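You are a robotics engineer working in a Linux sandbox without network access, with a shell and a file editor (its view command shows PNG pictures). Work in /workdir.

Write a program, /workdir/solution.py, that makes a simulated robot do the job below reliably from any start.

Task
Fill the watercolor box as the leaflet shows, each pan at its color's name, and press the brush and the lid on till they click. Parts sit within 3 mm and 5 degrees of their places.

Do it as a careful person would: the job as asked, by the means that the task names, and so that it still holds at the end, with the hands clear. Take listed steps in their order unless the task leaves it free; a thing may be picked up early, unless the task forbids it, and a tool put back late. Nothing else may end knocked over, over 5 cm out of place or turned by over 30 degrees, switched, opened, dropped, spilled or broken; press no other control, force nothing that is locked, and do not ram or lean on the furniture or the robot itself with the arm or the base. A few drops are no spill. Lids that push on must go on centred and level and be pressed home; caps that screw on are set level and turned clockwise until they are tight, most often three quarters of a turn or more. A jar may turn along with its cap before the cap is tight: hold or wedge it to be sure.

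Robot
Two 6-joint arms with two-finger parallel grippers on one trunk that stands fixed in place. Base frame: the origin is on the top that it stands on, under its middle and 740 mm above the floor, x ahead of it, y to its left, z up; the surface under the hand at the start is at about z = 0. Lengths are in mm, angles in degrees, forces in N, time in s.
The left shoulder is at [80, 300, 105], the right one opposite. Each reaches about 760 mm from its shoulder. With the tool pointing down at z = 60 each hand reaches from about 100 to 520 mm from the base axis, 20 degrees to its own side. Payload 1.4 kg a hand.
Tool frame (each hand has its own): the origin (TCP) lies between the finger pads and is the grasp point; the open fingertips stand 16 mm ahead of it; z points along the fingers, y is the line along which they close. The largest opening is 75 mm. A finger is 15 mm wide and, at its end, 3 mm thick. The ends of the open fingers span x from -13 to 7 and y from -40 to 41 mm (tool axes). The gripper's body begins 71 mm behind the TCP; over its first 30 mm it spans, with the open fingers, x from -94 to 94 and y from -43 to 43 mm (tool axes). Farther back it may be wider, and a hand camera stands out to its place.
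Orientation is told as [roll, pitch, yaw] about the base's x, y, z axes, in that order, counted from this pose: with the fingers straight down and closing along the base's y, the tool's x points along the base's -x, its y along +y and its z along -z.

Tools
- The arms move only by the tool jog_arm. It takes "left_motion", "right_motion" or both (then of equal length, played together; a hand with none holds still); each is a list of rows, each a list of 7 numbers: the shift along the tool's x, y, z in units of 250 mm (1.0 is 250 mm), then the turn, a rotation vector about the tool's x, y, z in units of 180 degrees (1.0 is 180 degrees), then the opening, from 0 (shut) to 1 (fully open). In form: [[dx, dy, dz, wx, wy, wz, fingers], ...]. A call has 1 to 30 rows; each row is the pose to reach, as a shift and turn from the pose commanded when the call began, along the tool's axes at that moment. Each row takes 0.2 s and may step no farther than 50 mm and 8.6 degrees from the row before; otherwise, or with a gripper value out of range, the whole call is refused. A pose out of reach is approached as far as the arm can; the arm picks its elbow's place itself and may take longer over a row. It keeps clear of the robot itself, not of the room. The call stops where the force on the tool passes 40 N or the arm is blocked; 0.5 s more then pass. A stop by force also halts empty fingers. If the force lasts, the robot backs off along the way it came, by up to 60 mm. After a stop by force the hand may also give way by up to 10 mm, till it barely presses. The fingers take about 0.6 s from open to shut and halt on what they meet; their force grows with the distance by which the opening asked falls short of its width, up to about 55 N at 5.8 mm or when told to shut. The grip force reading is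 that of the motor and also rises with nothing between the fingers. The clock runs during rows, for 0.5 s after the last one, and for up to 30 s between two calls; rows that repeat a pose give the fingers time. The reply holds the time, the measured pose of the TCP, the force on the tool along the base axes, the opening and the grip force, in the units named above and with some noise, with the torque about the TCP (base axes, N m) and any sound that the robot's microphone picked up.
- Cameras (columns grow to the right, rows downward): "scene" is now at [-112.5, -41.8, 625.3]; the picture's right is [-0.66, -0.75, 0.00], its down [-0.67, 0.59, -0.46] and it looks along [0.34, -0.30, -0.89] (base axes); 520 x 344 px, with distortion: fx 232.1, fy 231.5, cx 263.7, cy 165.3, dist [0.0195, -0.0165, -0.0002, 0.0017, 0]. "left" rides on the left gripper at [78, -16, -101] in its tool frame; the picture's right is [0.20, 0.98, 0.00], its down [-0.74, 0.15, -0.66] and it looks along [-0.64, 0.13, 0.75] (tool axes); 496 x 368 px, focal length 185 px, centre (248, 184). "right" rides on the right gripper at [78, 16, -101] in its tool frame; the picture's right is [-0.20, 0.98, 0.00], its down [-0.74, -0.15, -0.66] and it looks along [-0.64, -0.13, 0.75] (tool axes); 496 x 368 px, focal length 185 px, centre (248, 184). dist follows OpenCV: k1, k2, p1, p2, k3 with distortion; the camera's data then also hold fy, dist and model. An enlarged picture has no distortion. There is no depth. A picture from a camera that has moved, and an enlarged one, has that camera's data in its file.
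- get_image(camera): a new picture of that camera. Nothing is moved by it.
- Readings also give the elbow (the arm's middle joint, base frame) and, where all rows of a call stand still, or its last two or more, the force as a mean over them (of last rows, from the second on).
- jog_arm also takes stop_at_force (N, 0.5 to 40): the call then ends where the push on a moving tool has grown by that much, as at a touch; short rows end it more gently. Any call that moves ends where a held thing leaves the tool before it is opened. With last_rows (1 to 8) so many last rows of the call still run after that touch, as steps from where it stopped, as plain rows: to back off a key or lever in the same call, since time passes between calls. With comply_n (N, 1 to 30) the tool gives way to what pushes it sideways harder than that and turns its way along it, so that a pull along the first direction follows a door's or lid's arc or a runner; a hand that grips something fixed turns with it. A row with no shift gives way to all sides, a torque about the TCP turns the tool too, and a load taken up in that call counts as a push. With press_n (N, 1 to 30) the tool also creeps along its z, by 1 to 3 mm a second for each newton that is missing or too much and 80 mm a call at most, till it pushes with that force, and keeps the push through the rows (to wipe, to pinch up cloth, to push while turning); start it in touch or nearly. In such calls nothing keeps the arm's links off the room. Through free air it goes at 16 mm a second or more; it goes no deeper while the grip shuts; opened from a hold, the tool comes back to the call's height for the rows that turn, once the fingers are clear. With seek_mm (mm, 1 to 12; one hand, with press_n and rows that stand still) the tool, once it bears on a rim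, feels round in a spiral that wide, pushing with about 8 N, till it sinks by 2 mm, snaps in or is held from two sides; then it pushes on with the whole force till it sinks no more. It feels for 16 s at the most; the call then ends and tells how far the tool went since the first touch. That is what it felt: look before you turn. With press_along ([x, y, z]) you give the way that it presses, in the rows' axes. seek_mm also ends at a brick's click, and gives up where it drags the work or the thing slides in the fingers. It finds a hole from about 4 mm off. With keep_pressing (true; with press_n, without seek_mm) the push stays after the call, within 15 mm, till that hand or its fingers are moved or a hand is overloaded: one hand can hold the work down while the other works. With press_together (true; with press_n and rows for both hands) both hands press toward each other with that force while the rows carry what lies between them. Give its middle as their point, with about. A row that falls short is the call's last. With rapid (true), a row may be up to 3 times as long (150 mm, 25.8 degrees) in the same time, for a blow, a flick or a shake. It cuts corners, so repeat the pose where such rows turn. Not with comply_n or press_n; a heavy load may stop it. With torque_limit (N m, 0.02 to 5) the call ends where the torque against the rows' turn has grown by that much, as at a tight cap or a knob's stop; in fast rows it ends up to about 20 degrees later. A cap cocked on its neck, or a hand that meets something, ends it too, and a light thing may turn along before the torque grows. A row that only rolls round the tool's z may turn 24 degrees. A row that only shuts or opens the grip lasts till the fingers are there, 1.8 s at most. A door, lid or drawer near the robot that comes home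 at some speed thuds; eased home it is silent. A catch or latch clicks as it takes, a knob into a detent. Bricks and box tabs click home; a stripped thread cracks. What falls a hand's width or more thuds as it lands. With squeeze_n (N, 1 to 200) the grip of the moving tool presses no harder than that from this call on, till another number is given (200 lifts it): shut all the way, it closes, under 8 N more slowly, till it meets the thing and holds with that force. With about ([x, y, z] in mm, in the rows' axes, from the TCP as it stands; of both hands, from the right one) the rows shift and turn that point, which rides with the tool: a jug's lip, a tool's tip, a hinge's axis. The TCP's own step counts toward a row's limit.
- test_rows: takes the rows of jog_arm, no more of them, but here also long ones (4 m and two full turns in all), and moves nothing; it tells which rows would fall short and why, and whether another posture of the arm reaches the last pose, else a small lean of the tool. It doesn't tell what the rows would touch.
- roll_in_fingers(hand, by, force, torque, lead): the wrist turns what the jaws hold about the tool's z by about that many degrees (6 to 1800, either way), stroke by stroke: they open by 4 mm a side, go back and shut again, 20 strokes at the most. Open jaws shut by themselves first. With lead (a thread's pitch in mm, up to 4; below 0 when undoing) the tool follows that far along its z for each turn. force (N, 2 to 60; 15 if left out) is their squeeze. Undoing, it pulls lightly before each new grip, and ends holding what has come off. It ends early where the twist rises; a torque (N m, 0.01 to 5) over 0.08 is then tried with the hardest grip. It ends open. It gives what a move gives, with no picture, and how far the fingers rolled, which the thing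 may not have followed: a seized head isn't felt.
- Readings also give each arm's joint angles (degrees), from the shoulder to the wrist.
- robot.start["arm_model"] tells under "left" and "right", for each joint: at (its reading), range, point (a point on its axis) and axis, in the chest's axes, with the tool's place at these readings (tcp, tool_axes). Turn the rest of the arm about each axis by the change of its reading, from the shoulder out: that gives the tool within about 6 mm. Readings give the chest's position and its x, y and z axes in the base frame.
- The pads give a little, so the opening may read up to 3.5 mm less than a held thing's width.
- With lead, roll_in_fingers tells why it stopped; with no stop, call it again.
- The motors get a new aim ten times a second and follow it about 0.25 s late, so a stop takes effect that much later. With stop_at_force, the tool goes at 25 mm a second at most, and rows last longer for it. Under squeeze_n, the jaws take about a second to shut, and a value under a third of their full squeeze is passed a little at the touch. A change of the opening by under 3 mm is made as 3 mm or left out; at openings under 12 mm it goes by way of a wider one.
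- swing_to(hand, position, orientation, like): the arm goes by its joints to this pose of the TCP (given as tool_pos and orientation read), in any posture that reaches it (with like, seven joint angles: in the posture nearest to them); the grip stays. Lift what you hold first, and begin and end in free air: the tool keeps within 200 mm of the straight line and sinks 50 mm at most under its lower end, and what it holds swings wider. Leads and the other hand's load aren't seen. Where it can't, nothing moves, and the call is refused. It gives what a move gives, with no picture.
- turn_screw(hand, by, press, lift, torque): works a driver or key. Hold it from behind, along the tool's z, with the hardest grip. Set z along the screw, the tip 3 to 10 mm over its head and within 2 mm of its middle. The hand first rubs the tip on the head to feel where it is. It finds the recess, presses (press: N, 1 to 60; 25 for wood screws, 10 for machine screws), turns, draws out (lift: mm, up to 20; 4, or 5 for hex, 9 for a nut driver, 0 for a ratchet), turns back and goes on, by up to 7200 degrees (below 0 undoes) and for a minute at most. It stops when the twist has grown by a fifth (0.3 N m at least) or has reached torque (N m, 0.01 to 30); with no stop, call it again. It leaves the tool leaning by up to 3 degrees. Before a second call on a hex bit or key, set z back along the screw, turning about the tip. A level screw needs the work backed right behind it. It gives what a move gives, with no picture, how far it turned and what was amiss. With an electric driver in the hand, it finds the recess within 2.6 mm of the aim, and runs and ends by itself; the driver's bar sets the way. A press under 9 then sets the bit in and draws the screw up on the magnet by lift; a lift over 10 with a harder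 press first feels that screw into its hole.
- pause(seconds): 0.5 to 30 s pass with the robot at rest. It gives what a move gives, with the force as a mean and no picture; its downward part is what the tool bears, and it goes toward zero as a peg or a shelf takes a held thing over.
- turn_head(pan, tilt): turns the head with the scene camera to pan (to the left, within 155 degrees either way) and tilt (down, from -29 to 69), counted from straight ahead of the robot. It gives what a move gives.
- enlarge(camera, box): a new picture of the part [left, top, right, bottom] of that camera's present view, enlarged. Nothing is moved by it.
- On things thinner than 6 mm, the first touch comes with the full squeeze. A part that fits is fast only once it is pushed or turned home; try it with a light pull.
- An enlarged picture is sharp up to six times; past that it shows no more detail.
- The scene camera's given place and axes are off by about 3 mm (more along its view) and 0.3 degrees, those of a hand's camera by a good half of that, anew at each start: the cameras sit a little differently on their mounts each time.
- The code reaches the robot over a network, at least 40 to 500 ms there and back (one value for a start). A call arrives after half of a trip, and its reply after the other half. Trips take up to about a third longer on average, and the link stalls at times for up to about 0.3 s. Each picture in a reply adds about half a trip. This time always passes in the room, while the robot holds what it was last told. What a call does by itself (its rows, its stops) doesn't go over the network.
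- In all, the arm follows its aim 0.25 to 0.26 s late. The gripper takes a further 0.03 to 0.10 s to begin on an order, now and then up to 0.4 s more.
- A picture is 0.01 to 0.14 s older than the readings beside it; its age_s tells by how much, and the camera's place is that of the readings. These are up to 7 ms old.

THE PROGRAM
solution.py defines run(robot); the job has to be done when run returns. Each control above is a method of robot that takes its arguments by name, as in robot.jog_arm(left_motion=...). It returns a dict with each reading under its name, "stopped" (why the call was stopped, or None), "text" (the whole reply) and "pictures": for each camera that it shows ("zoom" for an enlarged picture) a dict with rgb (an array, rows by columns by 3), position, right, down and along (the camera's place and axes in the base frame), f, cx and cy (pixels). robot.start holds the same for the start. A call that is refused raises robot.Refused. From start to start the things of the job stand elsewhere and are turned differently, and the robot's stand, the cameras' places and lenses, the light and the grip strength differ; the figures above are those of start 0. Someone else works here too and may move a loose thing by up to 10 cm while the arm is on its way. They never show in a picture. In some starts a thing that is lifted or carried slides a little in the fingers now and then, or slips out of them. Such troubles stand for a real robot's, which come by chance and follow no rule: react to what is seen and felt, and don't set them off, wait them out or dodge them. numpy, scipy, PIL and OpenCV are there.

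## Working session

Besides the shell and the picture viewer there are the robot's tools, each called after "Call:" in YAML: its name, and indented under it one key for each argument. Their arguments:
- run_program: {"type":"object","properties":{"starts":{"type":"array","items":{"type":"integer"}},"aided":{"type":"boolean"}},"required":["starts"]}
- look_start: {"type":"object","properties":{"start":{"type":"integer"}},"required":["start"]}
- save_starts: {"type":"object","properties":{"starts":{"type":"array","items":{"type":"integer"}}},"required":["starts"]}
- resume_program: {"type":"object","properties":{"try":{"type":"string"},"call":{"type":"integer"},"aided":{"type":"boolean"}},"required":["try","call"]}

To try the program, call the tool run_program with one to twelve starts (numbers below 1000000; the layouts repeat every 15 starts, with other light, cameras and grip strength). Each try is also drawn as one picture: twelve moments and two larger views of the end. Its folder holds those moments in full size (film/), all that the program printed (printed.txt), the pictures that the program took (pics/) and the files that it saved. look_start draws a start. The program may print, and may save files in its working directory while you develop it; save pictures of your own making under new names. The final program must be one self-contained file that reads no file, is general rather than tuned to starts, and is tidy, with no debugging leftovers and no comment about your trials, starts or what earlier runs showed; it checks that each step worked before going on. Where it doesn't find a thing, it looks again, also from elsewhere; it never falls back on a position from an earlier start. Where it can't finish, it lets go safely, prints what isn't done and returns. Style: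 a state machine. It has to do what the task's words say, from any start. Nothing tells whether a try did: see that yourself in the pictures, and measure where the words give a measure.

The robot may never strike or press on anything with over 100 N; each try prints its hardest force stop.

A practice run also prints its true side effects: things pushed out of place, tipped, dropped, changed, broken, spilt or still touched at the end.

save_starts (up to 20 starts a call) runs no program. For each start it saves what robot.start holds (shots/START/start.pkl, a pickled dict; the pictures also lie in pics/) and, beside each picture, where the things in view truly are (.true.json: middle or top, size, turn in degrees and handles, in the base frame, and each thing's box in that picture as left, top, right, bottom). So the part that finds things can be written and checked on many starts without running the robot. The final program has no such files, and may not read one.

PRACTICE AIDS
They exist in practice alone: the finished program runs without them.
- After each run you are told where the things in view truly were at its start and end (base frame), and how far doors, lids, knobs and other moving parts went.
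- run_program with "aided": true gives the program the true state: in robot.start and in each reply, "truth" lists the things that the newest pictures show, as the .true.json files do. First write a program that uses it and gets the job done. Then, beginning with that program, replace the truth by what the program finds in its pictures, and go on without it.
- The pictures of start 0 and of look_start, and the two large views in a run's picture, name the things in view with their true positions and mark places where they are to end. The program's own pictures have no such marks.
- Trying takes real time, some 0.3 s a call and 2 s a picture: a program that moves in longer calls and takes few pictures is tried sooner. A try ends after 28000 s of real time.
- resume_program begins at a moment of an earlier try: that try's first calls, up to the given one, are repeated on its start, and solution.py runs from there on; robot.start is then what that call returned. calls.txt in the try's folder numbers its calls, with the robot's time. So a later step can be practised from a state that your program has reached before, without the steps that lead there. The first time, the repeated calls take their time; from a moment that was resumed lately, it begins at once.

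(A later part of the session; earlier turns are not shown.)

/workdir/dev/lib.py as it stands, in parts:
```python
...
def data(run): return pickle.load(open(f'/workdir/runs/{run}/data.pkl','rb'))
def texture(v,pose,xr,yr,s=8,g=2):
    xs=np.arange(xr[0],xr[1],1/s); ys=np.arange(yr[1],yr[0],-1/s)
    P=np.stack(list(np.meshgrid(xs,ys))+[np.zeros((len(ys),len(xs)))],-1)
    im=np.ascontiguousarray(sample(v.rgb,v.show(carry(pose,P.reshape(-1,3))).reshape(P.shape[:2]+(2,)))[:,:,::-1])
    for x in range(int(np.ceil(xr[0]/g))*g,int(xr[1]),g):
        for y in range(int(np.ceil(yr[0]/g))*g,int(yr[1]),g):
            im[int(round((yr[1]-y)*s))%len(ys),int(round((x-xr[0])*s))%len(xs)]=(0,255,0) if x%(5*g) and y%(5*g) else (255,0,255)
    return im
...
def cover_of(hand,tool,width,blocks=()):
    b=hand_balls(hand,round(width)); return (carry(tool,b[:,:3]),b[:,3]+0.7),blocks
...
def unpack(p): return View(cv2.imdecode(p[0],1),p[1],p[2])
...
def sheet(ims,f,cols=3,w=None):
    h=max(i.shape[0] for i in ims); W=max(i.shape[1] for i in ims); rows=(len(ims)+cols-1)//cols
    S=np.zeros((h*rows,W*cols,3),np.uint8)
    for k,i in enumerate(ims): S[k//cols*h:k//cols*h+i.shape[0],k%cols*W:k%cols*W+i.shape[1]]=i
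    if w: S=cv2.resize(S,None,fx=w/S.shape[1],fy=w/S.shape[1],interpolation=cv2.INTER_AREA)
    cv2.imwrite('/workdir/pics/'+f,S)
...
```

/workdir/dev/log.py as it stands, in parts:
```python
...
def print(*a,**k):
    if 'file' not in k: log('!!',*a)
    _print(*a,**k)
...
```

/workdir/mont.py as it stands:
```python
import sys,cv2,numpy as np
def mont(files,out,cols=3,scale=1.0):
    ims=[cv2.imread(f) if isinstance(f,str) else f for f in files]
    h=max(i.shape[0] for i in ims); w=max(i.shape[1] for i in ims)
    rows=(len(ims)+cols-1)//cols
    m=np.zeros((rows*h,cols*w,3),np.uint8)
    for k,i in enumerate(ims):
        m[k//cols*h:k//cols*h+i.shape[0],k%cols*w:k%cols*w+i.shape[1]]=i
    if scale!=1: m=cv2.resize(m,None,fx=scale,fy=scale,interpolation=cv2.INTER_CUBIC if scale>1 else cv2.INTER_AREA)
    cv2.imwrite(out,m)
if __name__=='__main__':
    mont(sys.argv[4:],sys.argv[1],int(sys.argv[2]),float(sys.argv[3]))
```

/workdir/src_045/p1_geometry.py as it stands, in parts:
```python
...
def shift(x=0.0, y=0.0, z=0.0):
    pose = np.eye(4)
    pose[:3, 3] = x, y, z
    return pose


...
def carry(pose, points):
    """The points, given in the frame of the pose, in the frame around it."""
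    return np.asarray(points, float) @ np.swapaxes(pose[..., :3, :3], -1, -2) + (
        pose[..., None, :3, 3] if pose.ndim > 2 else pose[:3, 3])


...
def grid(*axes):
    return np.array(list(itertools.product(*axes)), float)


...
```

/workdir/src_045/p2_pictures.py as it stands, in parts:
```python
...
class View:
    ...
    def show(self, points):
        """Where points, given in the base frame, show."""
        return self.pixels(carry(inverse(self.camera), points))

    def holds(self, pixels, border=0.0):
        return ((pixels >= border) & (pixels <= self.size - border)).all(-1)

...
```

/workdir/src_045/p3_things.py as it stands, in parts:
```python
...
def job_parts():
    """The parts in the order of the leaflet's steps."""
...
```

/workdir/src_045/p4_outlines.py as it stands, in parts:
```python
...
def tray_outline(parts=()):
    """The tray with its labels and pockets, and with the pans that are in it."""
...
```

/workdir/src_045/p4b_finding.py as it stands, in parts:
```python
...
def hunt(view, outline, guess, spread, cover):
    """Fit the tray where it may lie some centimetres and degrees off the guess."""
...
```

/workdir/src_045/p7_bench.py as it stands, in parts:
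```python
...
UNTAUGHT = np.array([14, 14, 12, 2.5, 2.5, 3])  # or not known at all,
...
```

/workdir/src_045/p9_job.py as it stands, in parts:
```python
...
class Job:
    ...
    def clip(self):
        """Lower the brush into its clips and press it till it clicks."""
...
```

View /workdir/runs/045_start46/film.png

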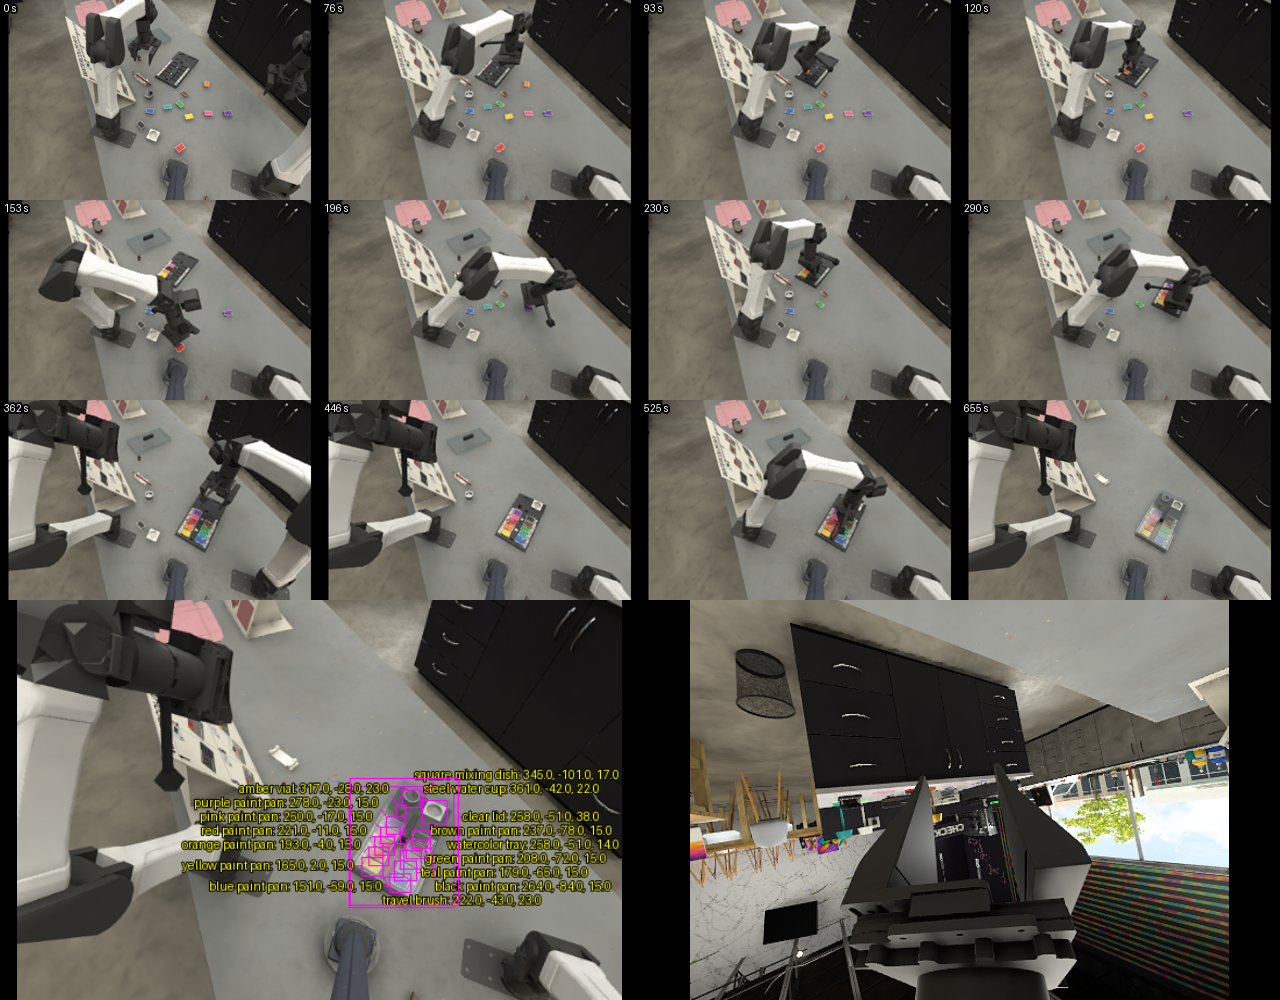

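```bash
cd /workdir/dev; cat lib.py; cat log.py
```

```text
import glob,sys,pickle,json,time
sys.path.insert(0,'/workdir')
from mont import mont
for f in sorted(glob.glob('/workdir/src/p*.py')): exec(compile(open(f).read(),f,'exec'))
COLOURS=WARM_ROW+COOL_ROW
np.set_printoptions(suppress=True,linewidth=200,precision=2)
def q6(hand,j):
    s=-SIDE[hand]
    return np.array([s*j[0],j[1],j[3],j[4],s*(j[5]-90),s*j[6]])
def start(s): return pickle.load(open(f'/workdir/shots/{s}/start.pkl','rb'))
def truth(s):
    th={}
    for c in ['scene','left','right']:
        for t in json.load(open(f'/workdir/shots/{s}/pics/000_{c}.true.json'))['things']: th[t['name']]=t
    return th
def loadpic(f):
    p=json.load(open(f[:-4]+'.json')); p['rgb']=cv2.imread(f)[:,:,::-1]; return View.of(p)
def dots(im,px,col=(0,255,0),s=1,r=10):
    for u in px.reshape(-1,2):
        if abs(u).max()<5000: cv2.circle(im,(int((u[0]*s-.5)*16),int((u[1]*s-.5)*16)),r,col,-1,cv2.LINE_AA,4)
    return im
def bgr(v,s=1): return cv2.resize(v.rgb[:,:,::-1],None,fx=s,fy=s,interpolation=cv2.INTER_CUBIC)
def data(run): return pickle.load(open(f'/workdir/runs/{run}/data.pkl','rb'))
def texture(v,pose,xr,yr,s=8,g=2):
    xs=np.arange(xr[0],xr[1],1/s); ys=np.arange(yr[1],yr[0],-1/s)
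    P=np.stack(list(np.meshgrid(xs,ys))+[np.zeros((len(ys),len(xs)))],-1)
    im=np.ascontiguousarray(sample(v.rgb,v.show(carry(pose,P.reshape(-1,3))).reshape(P.shape[:2]+(2,)))[:,:,::-1])
    for x in range(int(np.ceil(xr[0]/g))*g,int(xr[1]),g):
        for y in range(int(np.ceil(yr[0]/g))*g,int(yr[1]),g):
            im[int(round((yr[1]-y)*s))%len(ys),int(round((x-xr[0])*s))%len(xs)]=(0,255,0) if x%(5*g) and y%(5*g) else (255,0,255)
    return im
def overlay(v,outline,pose,s=1):
    p,sh=edge_points(outline,carry(inverse(pose),v.camera[:3,3]))
    return dots(bgr(v,s),v.show(carry(pose,p[sh])),s=s,r=12)
def cover_of(hand,tool,width,blocks=()):
    b=hand_balls(hand,round(width)); return (carry(tool,b[:,:3]),b[:,3]+0.7),blocks
def residuals(v,outline,pose,cover,layer='white',reach=0.8):
    eye=v.camera[:3,3]; p,sh=edge_points(outline,carry(inverse(pose),eye)); P=carry(pose,p)
    px=v.show(P); use=sh&~hidden(eye,P,*cover)&v.holds(px,3)
    al=v.show(carry(pose,p+outline[:,ALONG]*.1))-px; ac=np.c_[al[:,1],-al[:,0]]/np.hypot(*al.T)[:,None]
    sc=v.focal/carry(inverse(v.camera),P)[:,2]
    o,s=edge_offsets(v,layer,px,ac,max(1.5,reach*np.median(sc))); return o/sc,s,use
def sloop(size,nominal,z,step,bright='inside',shows='all',at=(0,0)):
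    o=loop(nominal,(0,0,z),step,bright,shows); o[:,:2]=o[:,:2]*np.array(size)/nominal+at; return o
def tune(make,x0,things,views,layer='white',reaches=(1.5,1,.7,.5,.5),far=330,wts=0.01,fixz=True):
    """things: list of (x,y,yaw,z,[views])"""
    n=len(x0); x=np.r_[x0,np.ravel([t[:3] for t in things])]; xi=x.copy()
    for reach in reaches:
        M=[]
        for k,t in enumerate(things):
            pose=flat(*x[n+3*k:n+3+3*k],t[3]); O=make(x[:n])
            for v,cov in (t[4] if len(t)>4 else views):
                if np.linalg.norm(v.camera[:3,3]-pose[:3,3])>far or not v.holds(v.show(pose[:3,3]),5): continue
                o,s,u=residuals(v,O,pose,cov,layer,reach); u&=s>0.15
                p,_=edge_points(O,carry(inverse(pose),v.camera[:3,3]))
                P=carry(pose,p); px=v.show(P); al=v.show(carry(pose,p+O[:,ALONG]*.1))-px; ac=np.c_[al[:,1],-al[:,0]]/np.hypot(*al.T)[:,None]
                sc=v.focal/carry(inverse(v.camera),P)[:,2]
                M.append((k,v,u,(px+ac*(o*sc)[:,None])[u],ac[u]))
        def f(y):
            O=make(y[:n]); out=[]
            for k,v,u,m,ac in M:
                pose=flat(*y[n+3*k:n+3+3*k],things[k][3]); p,_=edge_points(O[u],carry(inverse(pose),v.camera[:3,3]))
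                out.append(((v.show(carry(pose,p))-m)*ac).sum(1))
            return np.concatenate(out+[(y-xi)*wts])
        r=least_squares(f,x,loss='soft_l1',f_scale=.3,max_nfev=12); x=r.x
    print(len(M),len(r.fun),np.median(abs(r.fun)).round(2),x[:n]); print((x-xi)[n:].reshape(-1,3).round(1).tolist())
    return x
def replay(s,run='007',quiet=False):
    S=start(s); D=data(f'{run}_start{s}')
    class R: start=S
    arm=Arm(R,'right'); th=truth(s); T=flat(*th['watercolor tray']['centre'][:2],th['watercolor tray']['yaw'])
    d=[d for d in D if d[0] in COLOURS][1]; arm.width=d[5]; arm.find_fingertips(View(*d[1][1]))
    def views(d,i):
        arm.joints=d[3]; vs=[View(*x) for x in i]
        for v in vs: v.camera=arm.pose@arm.mount
        return vs
    for d in D:
        if d[0]=='tray':
            v=views(d,[d[1]]); g=v[0].camera@inverse(d[1][2])@d[4]
            f=fit_outline(v,OUTLINES['tray'],g,(20,20,10,3,3,5),4,cover_of('right',arm.pose,75)); arm.learn(f.pose,T,(1,1,.6,.2,.2,.25))
        if d[0] in COLOURS and apart(d[6],d[7])<3:
            v=views(d,d[1])[1:]; O=OUTLINES['pan']
            pl=grid(np.arange(-6,6.1,1),np.arange(-6,6.1,1),(-2,0,2))+(*d[6][:2,3],yaw_of(d[6])); g=flat(*pl[outline_contrast(v[0],O[::2],pl,2).argmax()])
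            f=fit_outline(v,O,g,(5,5,3,1.5,1.5,3),1,cover_of('right',arm.pose,d[5]))
            if not quiet: print(d[0][:4],'%.2f'%f.share,motion_of(inverse(d[6])@f.pose),f.spread)
            arm.learn(f.pose,d[6],(1,1,1,2,2,.6))
    return {d[0]:(views(d,d[1]),cover_of('right',arm.pose,d[5]),d[6]) for d in D if d[0] not in('tray','survey')}
def tune6(make,x0,obs,layer,reaches=(3,2,1.2,.8,.6,.5),wts=0.01):
    """obs: list of (view,pose,cover,spread6); free pose for each picture"""
    n=len(x0); x=np.r_[x0,np.zeros(6*len(obs))]; xi=x.copy(); W=np.r_[np.zeros(n)+wts,np.concatenate([0.5/np.array(o[3],float) for o in obs])]
    for reach in reaches:
        M=[]; O=make(x[:n])
        for k,(v,p0,cov,_) in enumerate(obs):
            pose=p0@nudge(x[n+6*k:n+6+6*k]); o,s,u=residuals(v,O,pose,cov,layer,reach); u&=s>0.15
            p,_=edge_points(O,carry(inverse(pose),v.camera[:3,3]))
            P=carry(pose,p); px=v.show(P); al=v.show(carry(pose,p+O[:,ALONG]*.1))-px; ac=np.c_[al[:,1],-al[:,0]]/np.hypot(*al.T)[:,None]
            sc=v.focal/carry(inverse(v.camera),P)[:,2]
            M.append((k,v,u,(px+ac*(o*sc)[:,None])[u],ac[u]))
        def f(y):
            O=make(y[:n]); out=[]
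            for k,v,u,m,ac in M:
                pose=obs[k][1]@nudge(y[n+6*k:n+6+6*k]); p,_=edge_points(O[u],carry(inverse(pose),v.camera[:3,3]))
                out.append(((v.show(carry(pose,p))-m)*ac).sum(1))
            return np.concatenate(out+[(y-xi)*W])
        r=least_squares(f,x,loss='soft_l1',f_scale=.4,max_nfev=8); x=r.x
    print(len(M),len(r.fun),np.median(abs(r.fun)).round(2),x[:n]); print(x[n:].reshape(-1,6).round(1))
    return x[:n],[o[1]@nudge(m) for o,m in zip(obs,x[n:].reshape(-1,6))]
KEY={'vial':'amber vial','cup':'steel water cup','dish':'square mixing dish','brush':'travel brush','lid':'clear lid','tray':'watercolor tray'}
def tpose(th,name):
    t=th.get(KEY.get(name,name+' paint pan'))
    if t: return flat(t['centre'][0],t['centre'][1],t['yaw'],t['centre'][2] if name=='brush' else t['foot_top_z'][0])
def fake_arms(s,joints=None):
    class R: start=start(s%15)
    arms={h:Arm(R,h) for h in SIDE}
    for h in joints or (): arms[h].joints=joints[h]
    return arms
def surveys(run):
    s=int(run.split('start')[1]); S=[d for d in data(run) if d[0]=='survey']
    return [(View(*d[1]),list(fake_arms(s,d[2]).values())) for d in S],S[-1][3],S[0][4]
def unpack(p): return View(cv2.imdecode(p[0],1),p[1],p[2])
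def looks(run,a,b): return [d for d in data(run) if a<=d[0]<=b and d[1]!='scene']
def sheet(ims,f,cols=3,w=None):
    h=max(i.shape[0] for i in ims); W=max(i.shape[1] for i in ims); rows=(len(ims)+cols-1)//cols
    S=np.zeros((h*rows,W*cols,3),np.uint8)
    for k,i in enumerate(ims): S[k//cols*h:k//cols*h+i.shape[0],k%cols*W:k%cols*W+i.shape[1]]=i
    if w: S=cv2.resize(S,None,fx=w/S.shape[1],fy=w/S.shape[1],interpolation=cv2.INTER_AREA)
    cv2.imwrite('/workdir/pics/'+f,S)
def bench_at(run,call):
    s=int(run.split('start')[1]); S=pickle.load(open(f'/workdir/runs/{run}/states.pkl','rb'))[call]
    class R: start=start(s%15)
    b=Bench(R)
    for o,d in zip(b.arms+[b.tray,b.leaflet,b.rest,*b.parts]+[b],S['arms']+S['things']+[S['bench']]): vars(o).update(d)
    for a in b.arms: a.joints=PARKED.copy()
    ov=[d for d in data(run) if d[1]=='scene' and d[0]<=call]
    if ov: v=unpack(ov[-1][2]); b.overviews=[(v,past_robot(v,list(fake_arms(s,ov[-1][3]).values())))]
    return b
def part(b,n): return next(p for p in b.parts if p.name==n)
import pickle,time,traceback,sys
np.set_printoptions(suppress=True,linewidth=200,precision=1)
KEY={'vial':'amber vial','cup':'steel water cup','dish':'square mixing dish','brush':'travel brush','lid':'clear lid','tray':'watercolor tray','leaflet':'leaflet','rest':'brush rest'}
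LOG=open('log.txt','w',buffering=1); DATA=[]; ST={'t':0,'n':0,'truth':{},'view':None,'t0':time.time(),'limit':3300}
def log(*a): print('%4d %5.0f'%(ST['n'],ST['t']),*a,file=LOG)
def pack(v): return (cv2.imencode('.jpg',v.rgb,[1,95])[1],(v.focal,*v.middle),v.camera)
class Spy:
    def __init__(s,robot):
        s.r=robot; s.start=dict(robot.start); s.Refused=robot.Refused
        if 'left' not in s.start.get('pictures',{}) or 'scene' not in s.start['pictures']:
            s.start=dict(robot.pause(seconds=0.5)); s.start['pictures']={}; ST['n']+=4
            for c in ('left','right','scene'): r=robot.get_image(camera=c); s.start['pictures'][c]=r['pictures'][c]; s.eat(r)
        s.eat(s.start)
    def eat(s,r):
        for t in r.get('truth') or []: ST['truth'][t['name']]=t
        ST['t']=r.get('t',ST['t']); ST.update({h:r[h+'_ft_force'] for h in SIDE if h+'_ft_force' in r})
        if r.get('stopped'): log('   STOP',r['stopped'][:110])
        for l in r.get('text','').splitlines():
            if l.startswith('heard'): log('  ',l)
    def __getattr__(s,n):
        def f(**k):
            if time.time()-ST['t0']>ST['limit']: raise KeyError('real time is up')
            ST['n']+=1; r=getattr(s.r,n)(**k); s.eat(r); return r
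        return f
def true(name): return ST['truth'].get(KEY.get(name,name+' paint pan'))
def tp(name):
    t=true(name)
    if t: return flat(t['centre'][0],t['centre'][1],t['yaw'],t['centre'][2] if name=='brush' else t['foot_top_z'][0])
def tstr(name):
    t=true(name); return f"true {t['centre']} yaw {t['yaw']} tilt {t['tilt']} z {t['foot_top_z']}" if t else ''
def trel(p):
    return motion_of(inverse(tp('tray')@p.seat)@tp(p.name))[:3] if p.seat is not None and true(p.name) and true('tray') else ''
def ps(p): return 'None' if p is None else '(%.0f,%.0f,%.1f|%.0f)'%(*p[:3,3],yaw_of(p))
def wrapm(cls,name,after=None,before=None):
    old=getattr(cls,name)
    def f(s,*a,**k):
        b=before(s,*a,**k) if before else None; r=old(s,*a,**k)
        if after: after(s,r,b,*a,**k)
        return r
    setattr(cls,name,f)
STATES='survey choose find prepare reach grasp carry set_down insert clip close release check draw_in drag recover reroute finish shove tamp retrieve'.split()
_fit=fit_outline; FITS=[]
def fit_outline(*a,**k):
    f=_fit(*a,**k); FITS.append(f); return f
def best():
    f=max(FITS,key=lambda f:f.share) if FITS else None; n=len(FITS); FITS.clear(); return '%.2f/%.2f/%d'%(f.share,f.sight,n) if f else '-'
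def clear(*a,**k): FITS.clear()
for n in [n for n in STATES if hasattr(Job,n)]:
    wrapm(Job,n,before=lambda s,n=n:log(n.upper(),s.part.name if s.part else '',s.arm.hand if s.arm else ''))
def after_look(s,v,b,*a,**k): ST['view']=v; DATA.append((ST['n'],s.hand,pack(v),s.pose,s.width,s.held if s.load else None,{n:tp(n) for n in (ST['job'].part.name if ST['job'].part else 'lid','tray')}))
wrapm(Arm,'look',after_look)
wrapm(Arm,'find_fingertips',lambda s,r,b:FITS and log('  tips',s.hand,best(),motion_of(s.mount@inverse(s.told_mount))[:3]),clear)
wrapm(Bench,'overview',lambda s,r,b:DATA.append((ST['n'],'scene',pack(r[0]),{a.hand:a.joints for a in s.arms},dict(ST['truth']))))
wrapm(Bench,'find_leaflet',lambda s,r,b:log('  leaflet',ps(s.leaflet.pose),'%.2f tilt %.0f'%(s.leaflet_merit,tilt_of(s.leaflet.pose)),tstr('leaflet')))
wrapm(Bench,'search',lambda s,r,b,*a:log('  search',*[t.name[:4]+(':?' if t.lost else ':%.0f'%apart(t.pose,tp(t.name)) if true(t.name) else ps(t.pose)) for t in b]),lambda s,*a:[t for t in (s.tray,*s.parts) if t.lost])
wrapm(Bench,'see_tray',lambda s,r,b,*a,**k:log('  tray',best(),None if r is None else motion_of(inverse(b)@r)),lambda s,*a,**k:(clear(),s.tray.pose)[1])
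wrapm(Bench,'see',lambda s,r,b,arm,t,*a:log('  see',r,best(),ps(b),ps(t.pose),tstr(t.name)),lambda s,arm,t,*a:(clear(),t.pose)[1])
wrapm(Bench,'see_load',lambda s,r,b,arm,p:log('  load',r,best(),motion_of(p.grip.tool@arm.held),'w %.1f'%arm.width),clear)
wrapm(Bench,'see_seated',lambda s,r,b,arm,p:r and log('  seated %.2f'%r.share,motion_of(r.pose),trel(p),tstr(p.name)))
wrapm(Bench,'go',lambda s,r,b,arm,*a,**k:log('  go',arm.hand,r,arm.joints.round()))
wrapm(Job,'measure',lambda s,r,b,**k:log('  offset',r,'F',ST.get(s.arm.hand),trel(s.part)))
def logplan(f):
    def g(*a):
        p=f(*a)
        if p: log('  plan',p.arm.hand,'cost %.1f'%p.cost,'w',p.grip.width,'lean %.0f'%(180-tilt_of(p.grip.tool)),'tip',carry(p.grip.tool,(0,0,16)),'spot',ps(p.spot),'ASKEW'*bool(p.twin[2,3]))
        return p
    return g
plan_to_seat,plan_to_draw_in=logplan(plan_to_seat),logplan(plan_to_draw_in)
def logstroke(f):
    def g(bench,*a):
        t=f(bench,*a); lid=bench.parts[-1] if a else bench.leaflet
        if t: log('  stroke',f.__name__,t.way,f'{t.arm.hand} c{t.cost:.1f} at {carry(inverse(lid.pose)@t.tool,(0,0,16))} lean {180-tilt_of(t.tool):.0f} q {t.arm.posture_for(t.tool).round()}',tstr(lid.name))
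        return t
    return g
plan_to_pull,plan_to_shove=logstroke(plan_to_pull),logstroke(plan_to_shove)
_print=print
def print(*a,**k):
    if 'file' not in k: log('!!',*a)
    _print(*a,**k)
def run(robot):
    ST['t0']=time.time(); job=ST['job']=Job(Spy(robot))
    try:
        if 'STATE' in globals(): restore(job,pickle.loads(STATE))
        if 'SETUP' in globals(): SETUP(job)
        job.run()
    except Exception: print(traceback.format_exc())
    finally:
        pickle.dump(DATA,open('data.pkl','wb')); pickle.dump(SAVED,open('states.pkl','wb')); _print('real',round(time.time()-ST['t0']),'sim',round(ST['t']))
wrapm(Bench,'take',lambda s,r,b,arm:b or log('  taught',arm.hand,arm.looks,'%.1f'%np.linalg.norm(arm.errors/ERROR_SPREADS),arm.errors),lambda s,arm:arm.taught)
SAVED={}
def things(b): return [b.tray,b.leaflet,b.rest,*b.parts]
def snapshot(job):
    b=job.bench; import copy
    SAVED[ST['n']]=copy.deepcopy(dict(arms=[{k:v for k,v in vars(a).items() if k not in('robot','load','read_pose','joints','width')} for a in b.arms],things=[vars(t) for t in things(b)],
        bench={k:v for k,v in vars(b).items() if k in('leaflet_merit','tray_is_rough','footholds')},arm=job.arm and job.arm.hand,catches=b.robot.catches))
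def restore(job,S):
    b=job.bench
    for o,d in zip(b.arms+things(b)+[b],S['arms']+S['things']+[S['bench']]): vars(o).update(d)
    b.robot.catches=S['catches']; job.arm=next((a for a in b.arms if a.hand==S['arm']),None)
    def survey(): b.overview(); return job.choose
    job.survey=survey
wrapm(Job,'choose',before=snapshot)
wrapm(Bench,'fit_astray',lambda s,r,b,arm,p,g:len(FITS)>1 and log('  astray',best(),'%.2f'%r.share,ps(r.pose),'tilt %.0f'%tilt_of(r.pose),tstr(p.name)),clear)
wrapm(Bench,'see_bare',lambda s,r,b,*a:log('  bare',r))
```

```bash
cd /workdir/dev; cat > v7.py <<'EOF'
from lib import *
import os
runs=sorted(os.path.basename(r) for r in glob.glob('/workdir/runs/045_*'))+['041_start40','041_start26','041_start44']
ims=[]
for run in runs:
    D=[d for d in data(run) if d[1]!='scene']
    d=[d for d in D if d[6].get('tray') is not None and d[5] is None]
    # a teach look with the tray in full view
    best=None
    for x in d[:8]:
        v=unpack(x[2]); T=x[6]['tray']
        if not v.holds(v.show(carry(T,grid((-120,60),(-65,65),(13.8,)))),2).all(): continue
        f=hunt(v,tray_outline(job_parts()),T,UNTAUGHT,cover_of(x[1],x[3],x[4]))
        if best is None or f.share*f.sight>best[0]: best=(f.share*f.sight,v,f.pose)
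    if best is None: print(run,'none'); continue
    im=texture(best[1],best[2]@shift(z=13.8),(-131,131),(-71,71),s=2,g=1000)
    im=np.clip(im.astype(float)*1.6,0,255).astype(np.uint8)
    cv2.putText(im,run[4:],(330,150),0,.6,(0,255,255),1); ims.append(im)
sheet(ims,'labels.png',3)
EOF
python3 v7.py
```

```text
045_start45 none
045_start46 none
045_start51 none
045_start53 none
045_start54 none
045_start57 none
045_start63 none
045_start65 none
041_start40 none
041_start26 none
041_start44 none
```

```bash
cd /workdir/dev; sed -i 's/for x in d\[:8\]:/for x in d[:14]:/; s/grid((-120,60),(-65,65),(13.8,)))),2).all()/grid((-110,20),(-55,55),(13.8,)))),2).mean()>0.7/' v7.py; python3 v7.py
```

```text
(no output)
```

View /workdir/pics/labels.png

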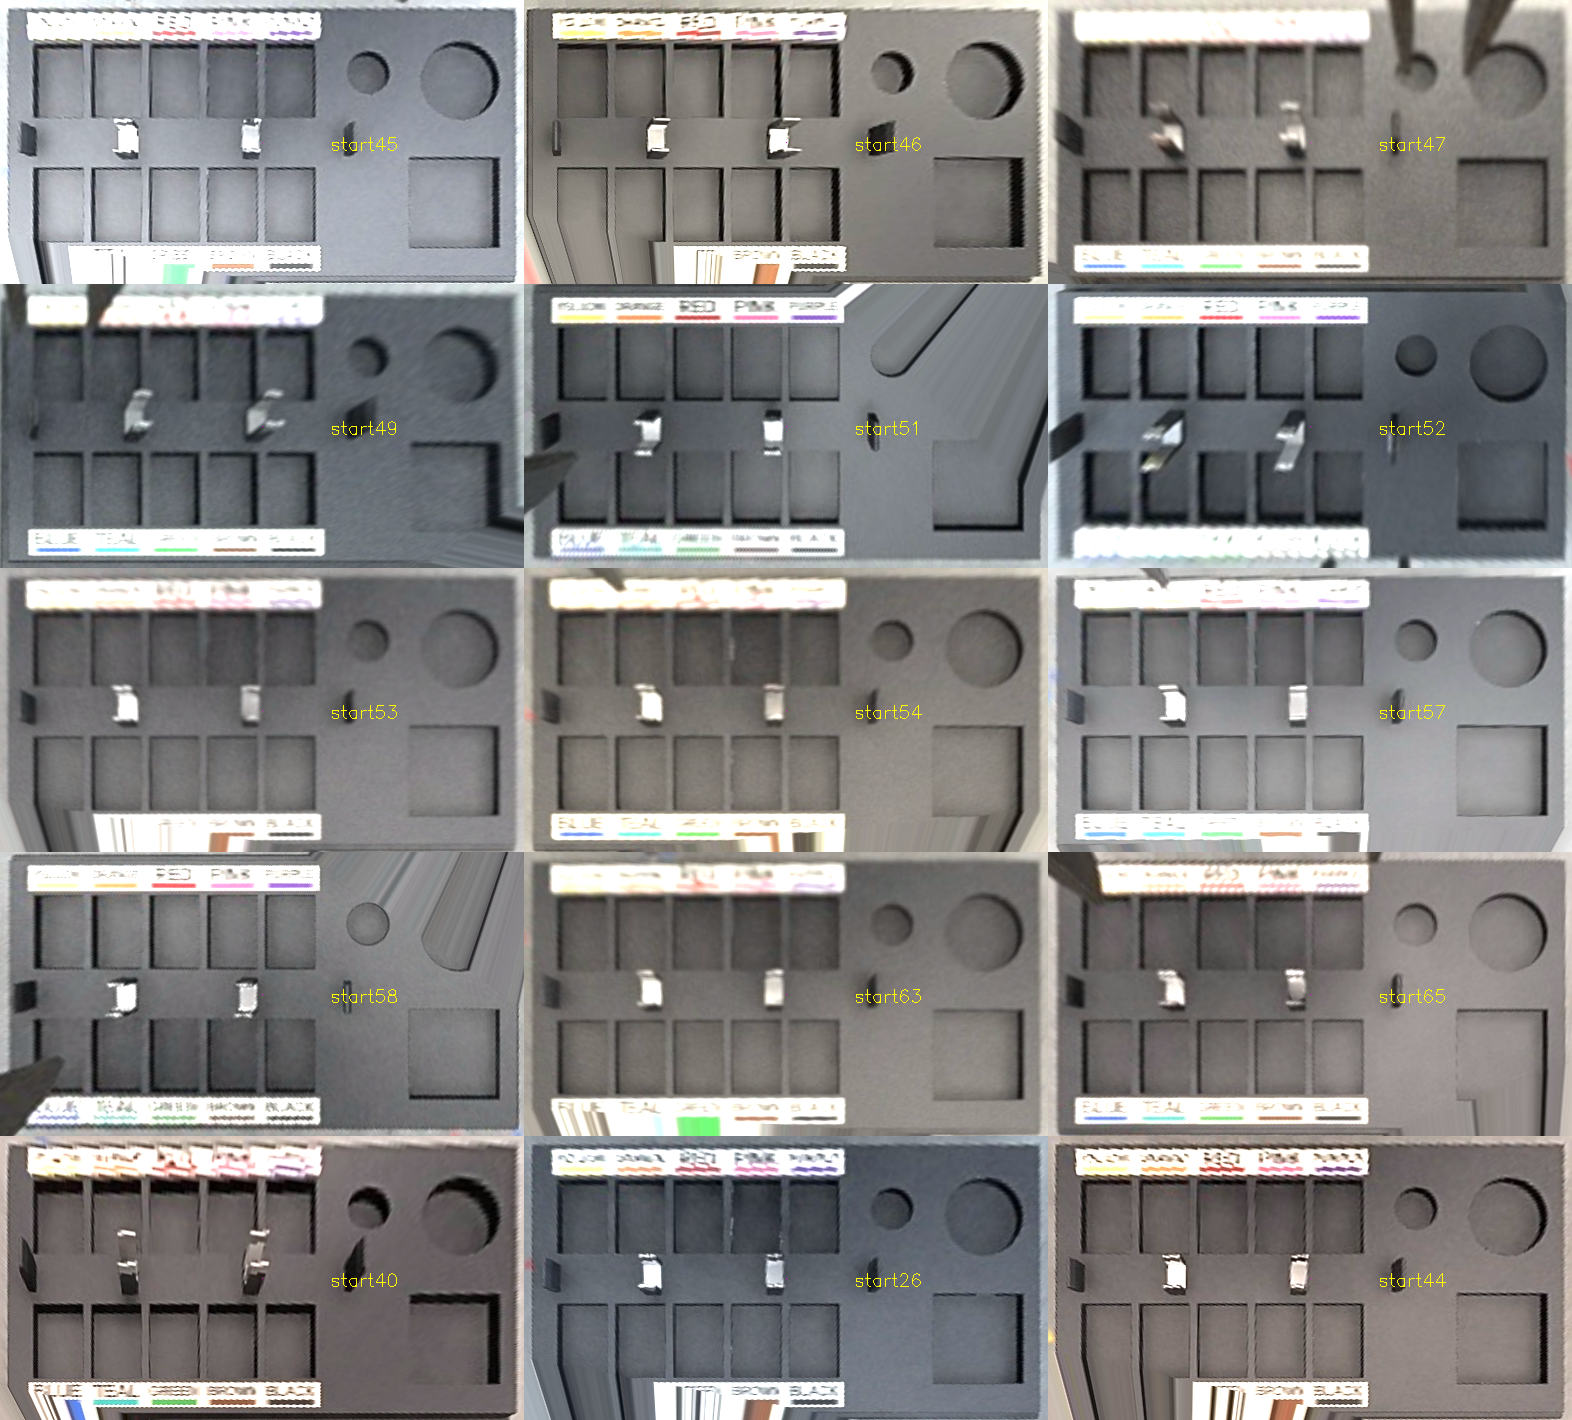

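```bash
cd /workdir/dev; cat st1.py | head -40; python3 st1.py 045; cd ..; grep -h "seated" runs/045_*/log.txt | awk '{print $4}' | sort -n | head -20 | tr '\n' ' '; echo; grep -c astray runs/045_*/log.txt; grep -h "heard" runs/045_*/log.txt | awk '{$1="";$2="";print}' | sort | uniq -c; grep -h STOP runs/045_*/log.txt | cut -c1-150 | head -20
```

```text
import glob,re,sys,numpy as np
np.set_printoptions(suppress=True,linewidth=200,precision=1)
def arr(s): return np.array([float(x) for x in s.replace(',',' ').split()])
rows=[]
for f in sorted(sum([glob.glob(f'/workdir/runs/{r}_*/log.txt') for r in sys.argv[1:]],[])):
    L=open(f).read().splitlines(); name=None; prev=None; pp=None
    for i,l in enumerate(L):
        m=re.match(r'\s*(\d+)\s+\d+ ([A-Z_]+) (\w*)',l)
        if m: state,name=m.group(2),m.group(3)
        m=re.search(r'offset \[(.*?)\] F \[(.*?)\] \[(.*?)\]',l)
        if m and state=='INSERT':
            o,F,t=map(arr,m.groups())
            if 'load' in L[i-1] and 'INSERT' not in L[i-3] and prev is not None:
                nxt=L[i+1].split()[2] if i+1<len(L) else ''
                seat=next((x for x in L[i+1:i+6] if 'seated' in x),'')
                rows.append((f.split('/')[-2],l.split()[0],name,o,F,t,nxt,seat[19:60],re.findall(r'tilt \d+',seat),prev))
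            prev=(o,t)
        if 'INSERT' in l: prev=None
import collections
for kind in('pan','vial','dish','cup'):
    R=[r for r in rows if (r[2]==kind or kind=='pan' and r[2] not in('vial','dish','cup')) and r[5][2]<6.5]
    ok=[r for r in R if r[5][2]<1 and (not r[8] or int(r[8][0][5:])<3)]
    print(kind,len(R),'seated',len(ok),'z of seated',np.percentile([r[3][2] for r in ok],[0,5,50,90,97,100]),'Fz',np.percentile([r[4][2] for r in ok],[0,5,50,95,100]))
    for r in R:
        if not any(r is k for k in ok) or r[3][2]>2: print('  ',r[0],r[1],r[2],r[3],'F',r[4],'true',r[5],r[6],r[7],r[8],'prev',r[9][0][:3],r[9][1])
pan 130 seated 108 z of seated [-0.8 -0.4  0.2  0.8  1.1  2.2] Fz [-1.   0.3  5.2 11.1 14.1]
   045_start47 218 brown [ 0.2 -0.1  1.   0.2  0.4  0.1] F [-0.1  0.   0.3] true [-0.3 -0.1  1.8] RELEASE  1.00 [ 0.6 -0.3 -1.6  0.4 -0.   0.3] [ 0 ['tilt 0'] prev [-0.5  0.5  7.1] [-0.6  0.8  6.8]
   045_start49 146 yellow [ 1.7 -0.3  5.6 -0.1 -0.6 -0.1] F [ 2.   1.1 10.4] true [3.  1.  5.8] tray  [] prev [-0.8  0.3  8.6] [-0.   1.2  8.8]
   045_start49 159 yellow [ 3.6 -2.7  5.8 -0.  -1.2  0.3] F [-2.9 -2.3  9.8] true [ 4.8 -2.1  5.8] tray  [] prev [-1.6  1.4 11.4] [0.1 2.2 7.8]
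   045_start49 163 yellow [ 0.1  0.1  6.9 -6.  -7.7 -0.6] F [-2.2 -2.6 -1.3] true [0.1 2.2 4.8] tray  [] prev [ 3.6 -2.7  5.8] [ 4.8 -2.1  5.8]
   045_start49 293 brown [ 0.3  0.5  1.8 -0.4 -0.   0. ] F [ 0.  -0.7  0.1] true [-0.1  1.   1.8] RELEASE  0.95 [ 0.1 -0.  -1.4  0.3  0.5  0. ] [-0 ['tilt 0'] prev [-0.1 -0.1  6.8] [-0.2 -0.   6.8]
   045_start49 320 blue [-0.8 -0.7  4.2  0.2 -0.1 -0. ] F [3.5 2.  9.1] true [-0.4  0.1  2.8] tray  [] prev [-0.6  0.5  7.7] [-0.3  1.1  6.8]
   045_start49 324 blue [ 1.6 -2.3  9.6 -5.9 -7.9  0.3] F [3.4 1.5 0.9] true [ 1.5 -1.1  4.8] tray  [] prev [-0.8 -0.7  4.2] [-0.4  0.1  2.8]
   045_start49 329 blue [-0.4  0.9  2.2 -0.  -0.2  1.1] F [-4.7 -1.5  1.6] true [-0.3  1.1  0.8] RELEASE  1.00 [-0.1  0.3 -0.7 -0.2 -0.2  0. ] [ 0 ['tilt 0'] prev [ 1.7 -1.9 11.5] [ 1.5 -1.1  6.8]
   045_start51 250 blue [-0.   2.2  5.9  0.1  0.6  0.2] F [ 3.4  2.7 11.7] true [0.3 1.1 5.8] tray  [] prev [0.3 0.3 8.6] [0.6 0.1 7.8]
   045_start51 254 blue [-1.6 -4.3  9.6 -5.   7.8 -0.1] F [-1.9 -1.   0.5] true [-0.1 -4.3  5.8] tray  [] prev [-0.   2.2  5.9] [0.3 1.1 5.8]
   045_start53 74 pink [-0.3 -0.5  2.5  0.1 -0.2  0.2] F [-0.3 -1.5 14.2] true [-0.5 -0.3  2.8] RELEASE  0.89 [ 0.3 -0.2 -0.6 -0.4  0.2 -0.3] [ 0 ['tilt 0'] prev [0.1 1.1 8.8] [0.4 1.8 8.8]
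   045_start53 101 yellow [-0.1 -0.2  1.4  0.4  0.3  0.1] F [ 2.1 -0.9  9.1] true [ 0.5 -0.8  1.8] RELEASE  0.96 [ 0.4  0.3 -1.4 -0.  -1.3  0.1] [ 0 ['tilt 0'] prev [-0.3  0.3  8.4] [-0.5 -0.8  8.8]
   045_start53 126 red [ 0.  -0.3  1.6  0.1  0.2 -0.1] F [ 1.8 -1.6 13. ] true [ 0.5 -0.8  1.8] RELEASE  0.91 [ 0.9 -0.2 -1.1  0.4 -0.6  0.2] [ 0 ['tilt 0'] prev [0.3 0.1 8.5] [0.4 0.2 8.8]
   045_start53 176 teal [-0.3 -0.4  2.6 -0.1 -0.  -0.1] F [ 2.6 -0.1 11.4] true [ 0.5 -0.3  1.8] RELEASE  1.00 [ 0.4 -0.3 -0.   0.4 -0.1 -0.3] [ 0 ['tilt 0'] prev [-0.6  0.5  7.4] [-0.5  0.7  6.8]
   045_start54 131 red [-1.3  0.1  2.5 -0.1  3.1 -0.1] F [ 1.1  0.1 15.4] true [0.1 0.6 2.8] RELEASE  1.00 [-1.3  0.4 -1.2 -0.4  0.4  0.2] [ 0 ['tilt 0'] prev [-0.2  0.1  8. ] [0.1 0.6 7.8]
   045_start54 154 purple [0.  0.4 1.3 0.1 0.3 0.2] F [-0.8  1.6 12.4] true [0.1 0.5 1.8] RELEASE  1.00 [-0.3  0.5 -0.9 -0.6  0.3  0.1] [ 1 ['tilt 0'] prev [ 0.3 -0.1  7.8] [ 1.1 -0.5  7.8]
   045_start54 200 brown [ 0.8 -5.2  5.1 -1.5 -0.2  0.1] F [ 5.8  0.4 16.1] true [ 0.7 -5.5  4.8] tray  [] prev [-0.2  0.1  7.7] [-0.1 -0.5  7.8]
   045_start54 211 brown [ 1.  -0.4  2.9  0.1 -0.4 -0.6] F [ 6.1 -4.3 13.1] true [ 0.9 -0.5  2.8] RELEASE  1.00 [ 0.4  0.2 -1.1 -0.2 -0.2  0.4] [-0 ['tilt 0'] prev [-1.9  2.2 11.3] [-1.   1.5  7.8]
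   045_start54 280 black [-0.2 -0.3  0.9  0.1 -0.1  0.3] F [ 1.4  3.4 13.6] true [-0.1 -0.5  1.8] RELEASE  1.00 [-0.3 -0.5 -1.  -0.4  0.7  0.3] [-0 ['tilt 0'] prev [-0.2  0.1  7.5] [-0.1 -0.5  7.8]
   045_start63 121 red [ 0.1  0.3  1.5 -0.4 -0.3  0. ] F [-0.7 -1.3 10.2] true [-0.  -0.2  1.8] RELEASE  1.00 [-0.9 -0.3 -0.9 -0.3  0.4  0.1] [-1 ['tilt 0'] prev [ 0.2 -0.3  8.4] [-0.  -0.2  8.8]
   045_start65 268 brown [ 0.7 -1.8  5.   0.2  0.  -0. ] F [ 4.  -6.8 13.1] true [ 0.6 -2.   4.8] tray  [] prev [ 0.3 -0.3  7.7] [ 1.3 -0.1  7.8]
   045_start65 272 brown [-0.6  2.8  9.7  5.   8.3  0.6] F [-0.8  2.3 -0.8] true [1.2 2.1 5.8] tray  [] prev [ 0.7 -1.8  5. ] [ 0.6 -2.   4.8]
   045_start65 281 brown [ 0.9 -0.7  3.4 -0.  -0.6 -0.7] F [-3.6 -2.3  9.2] true [ 1.3 -0.1  2.8] RELEASE  1.00 [-0.1 -0.2 -1.  -0.1 -0.7  0.4] [ 0 ['tilt 0'] prev [-1.6  1.3 11. ] [-0.5  0.6  7.8]
vial 12 seated 12 z of seated [-0.8 -0.7  0.1  0.9  1.6  1.9] Fz [-0.4 -0.2  3.2  6.5  7.4]
dish 16 seated 11 z of seated [-0.4 -0.3  0.5  1.6  1.7  1.8] Fz [ 1.9  2.5  5.5 10.7 11.4]
   045_start53 339 dish [ 0.5  0.9  8.5  4.6 -4.4 -0.6] F [-1.  -1.7  0.8] true [0.5 1.7 5.8] tray  [] prev [ 0.1 -0.2  1.6] [ 1.5  0.7 -0.2]
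   045_start58 339 dish [-1.1  0.5  5.1 -0.2  1.9 -0.2] F [-1.   4.8 21.7] true [-1.4  0.8  3.8] tray  [] prev [ 0.1 -1.2  8.6] [-0.7 -1.3  7.8]
   045_start58 343 dish [ 2.7  0.3  8.6 -3.9 -4.4  0. ] F [1.6 0.9 0.8] true [0.6 0.5 4.8] tray  [] prev [-1.1  0.5  5.1] [-1.4  0.8  3.8]
   045_start58 350 dish [ 0.5  0.1  2.6  0.6 -0.1  0. ] F [-2.9 -1.  16.9] true [-0.6 -0.3  1.8] RELEASE  1.00 [-0.4 -0.  -1.3 -0.3 -0.1 -0.3] [-0 ['tilt 0'] prev [ 1.9 -1.8 10.8] [ 0.3 -1.4  6.8]
   045_start63 338 dish [-0.3 -0.4  2.5 -0.  -0.3  0.2] F [ 1.1  5.5 18.9] true [ 0.4 -0.2  1.8] RELEASE  1.00 [ 0.1 -0.2  1.2 -1.1 -0.8 -0.4] [ 0 ['tilt 0'] prev [-0.2  0.1  7.4] [1.5 0.7 6.8]
cup 18 seated 14 z of seated [-1.2 -0.9 -0.1  3.4  5.7  6.9] Fz [-0.2  0.2  4.5 10.1 12.2]
   045_start46 422 cup [ 1.5  1.4  3.7 -0.8  0.9  0.1] F [ 0.5 -1.8 12.2] true [-0.7  0.9 -0.2] tray  [] prev [-0.5 -0.3  7.6] [-2.4 -0.5  4.8]
   045_start46 426 cup [-0.3  0.8  6.9 -5.5  5.3  0.1] F [ 2.3 -1.8 -0.2] true [-1.6  0.7  0.8] tray  [] prev [1.5 1.4 3.7] [-0.7  0.9 -0.2]
   045_start46 435 cup [ 2.2  1.6  2.7  0.2 -0.6 -0.2] F [0.6 0.4 5. ] true [-0.7  0.9 -0.2] tray  [] prev [-3.  -0.7 10.7] [-4.3 -0.9  4.8]
   045_start46 439 cup [-1.9  1.5  9.8  5.2  5.6 -0.3] F [-3.6  5.4 -1.6] true [-3.6  0.3  3.8] tray  [] prev [2.2 1.6 2.7] [-0.7  0.9 -0.2]
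   045_start46 448 cup [ 2.1  1.5  2.6  0.6 -0.9  0. ] F [ 1.3 -2.8  5.8] true [-0.7  0.9 -0.2] tray  [] prev [-1.6  0.8 11.4] [-3.4 -0.7  4.8]
   045_start46 452 cup [-2.9 -1.   9.4 -5.9  5.9 -0.3] F [-4.4  5.7 -1.8] true [-4.3 -0.9  3.8] tray  [] prev [2.1 1.5 2.6] [-0.7  0.9 -0.2]
   045_start46 461 cup [ 2.   1.5  2.6  0.5 -0.7 -0.3] F [-1.6  2.2  3.5] true [-0.7  0.9 -0.2] RELEASE  0.83 [ 0.1 -0.1 -0.1  0.  -0.1  0.8] [-0 ['tilt 0'] prev [-1.8 -0.7  9.9] [-3.4 -0.7  3.8]
   045_start49 472 cup [ 0.4 -0.   1.9 -0.3 -0.3  0.2] F [1.3 2.2 6. ] true [0.4 0.1 1.8] RELEASE  0.76 [  0.4  -1.6  17.5 -61.6   0.    1. ['tilt 0'] prev [0.9 0.2 9.9] [1.4 0.1 9.8]
   045_start53 375 cup [ 0.1  0.5  1.4 -0.  -0.1 -0. ] F [-0.3  0.   8.5] true [-0.5  0.7  1.8] RELEASE  0.73 [ 0.1 -1.4  0.9 -3.8 -0.4 -0.7] [-0 ['tilt 3'] prev [0.  0.3 7.6] [-0.5  0.7  7.8]
0.00 0.66 0.66 0.72 0.73 0.73 0.74 0.75 0.76 0.79 0.80 0.80 0.81 0.81 0.82 0.82 0.83 0.83 0.83 0.83 
runs/045_start45/log.txt:1
runs/045_start46/log.txt:2
runs/045_start47/log.txt:3
runs/045_start49/log.txt:2
runs/045_start51/log.txt:1
runs/045_start52/log.txt:3
runs/045_start53/log.txt:2
runs/045_start54/log.txt:2
runs/045_start57/log.txt:2
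runs/045_start58/log.txt:0
runs/045_start63/log.txt:1
runs/045_start65/log.txt:2
     24   heard: snap
```

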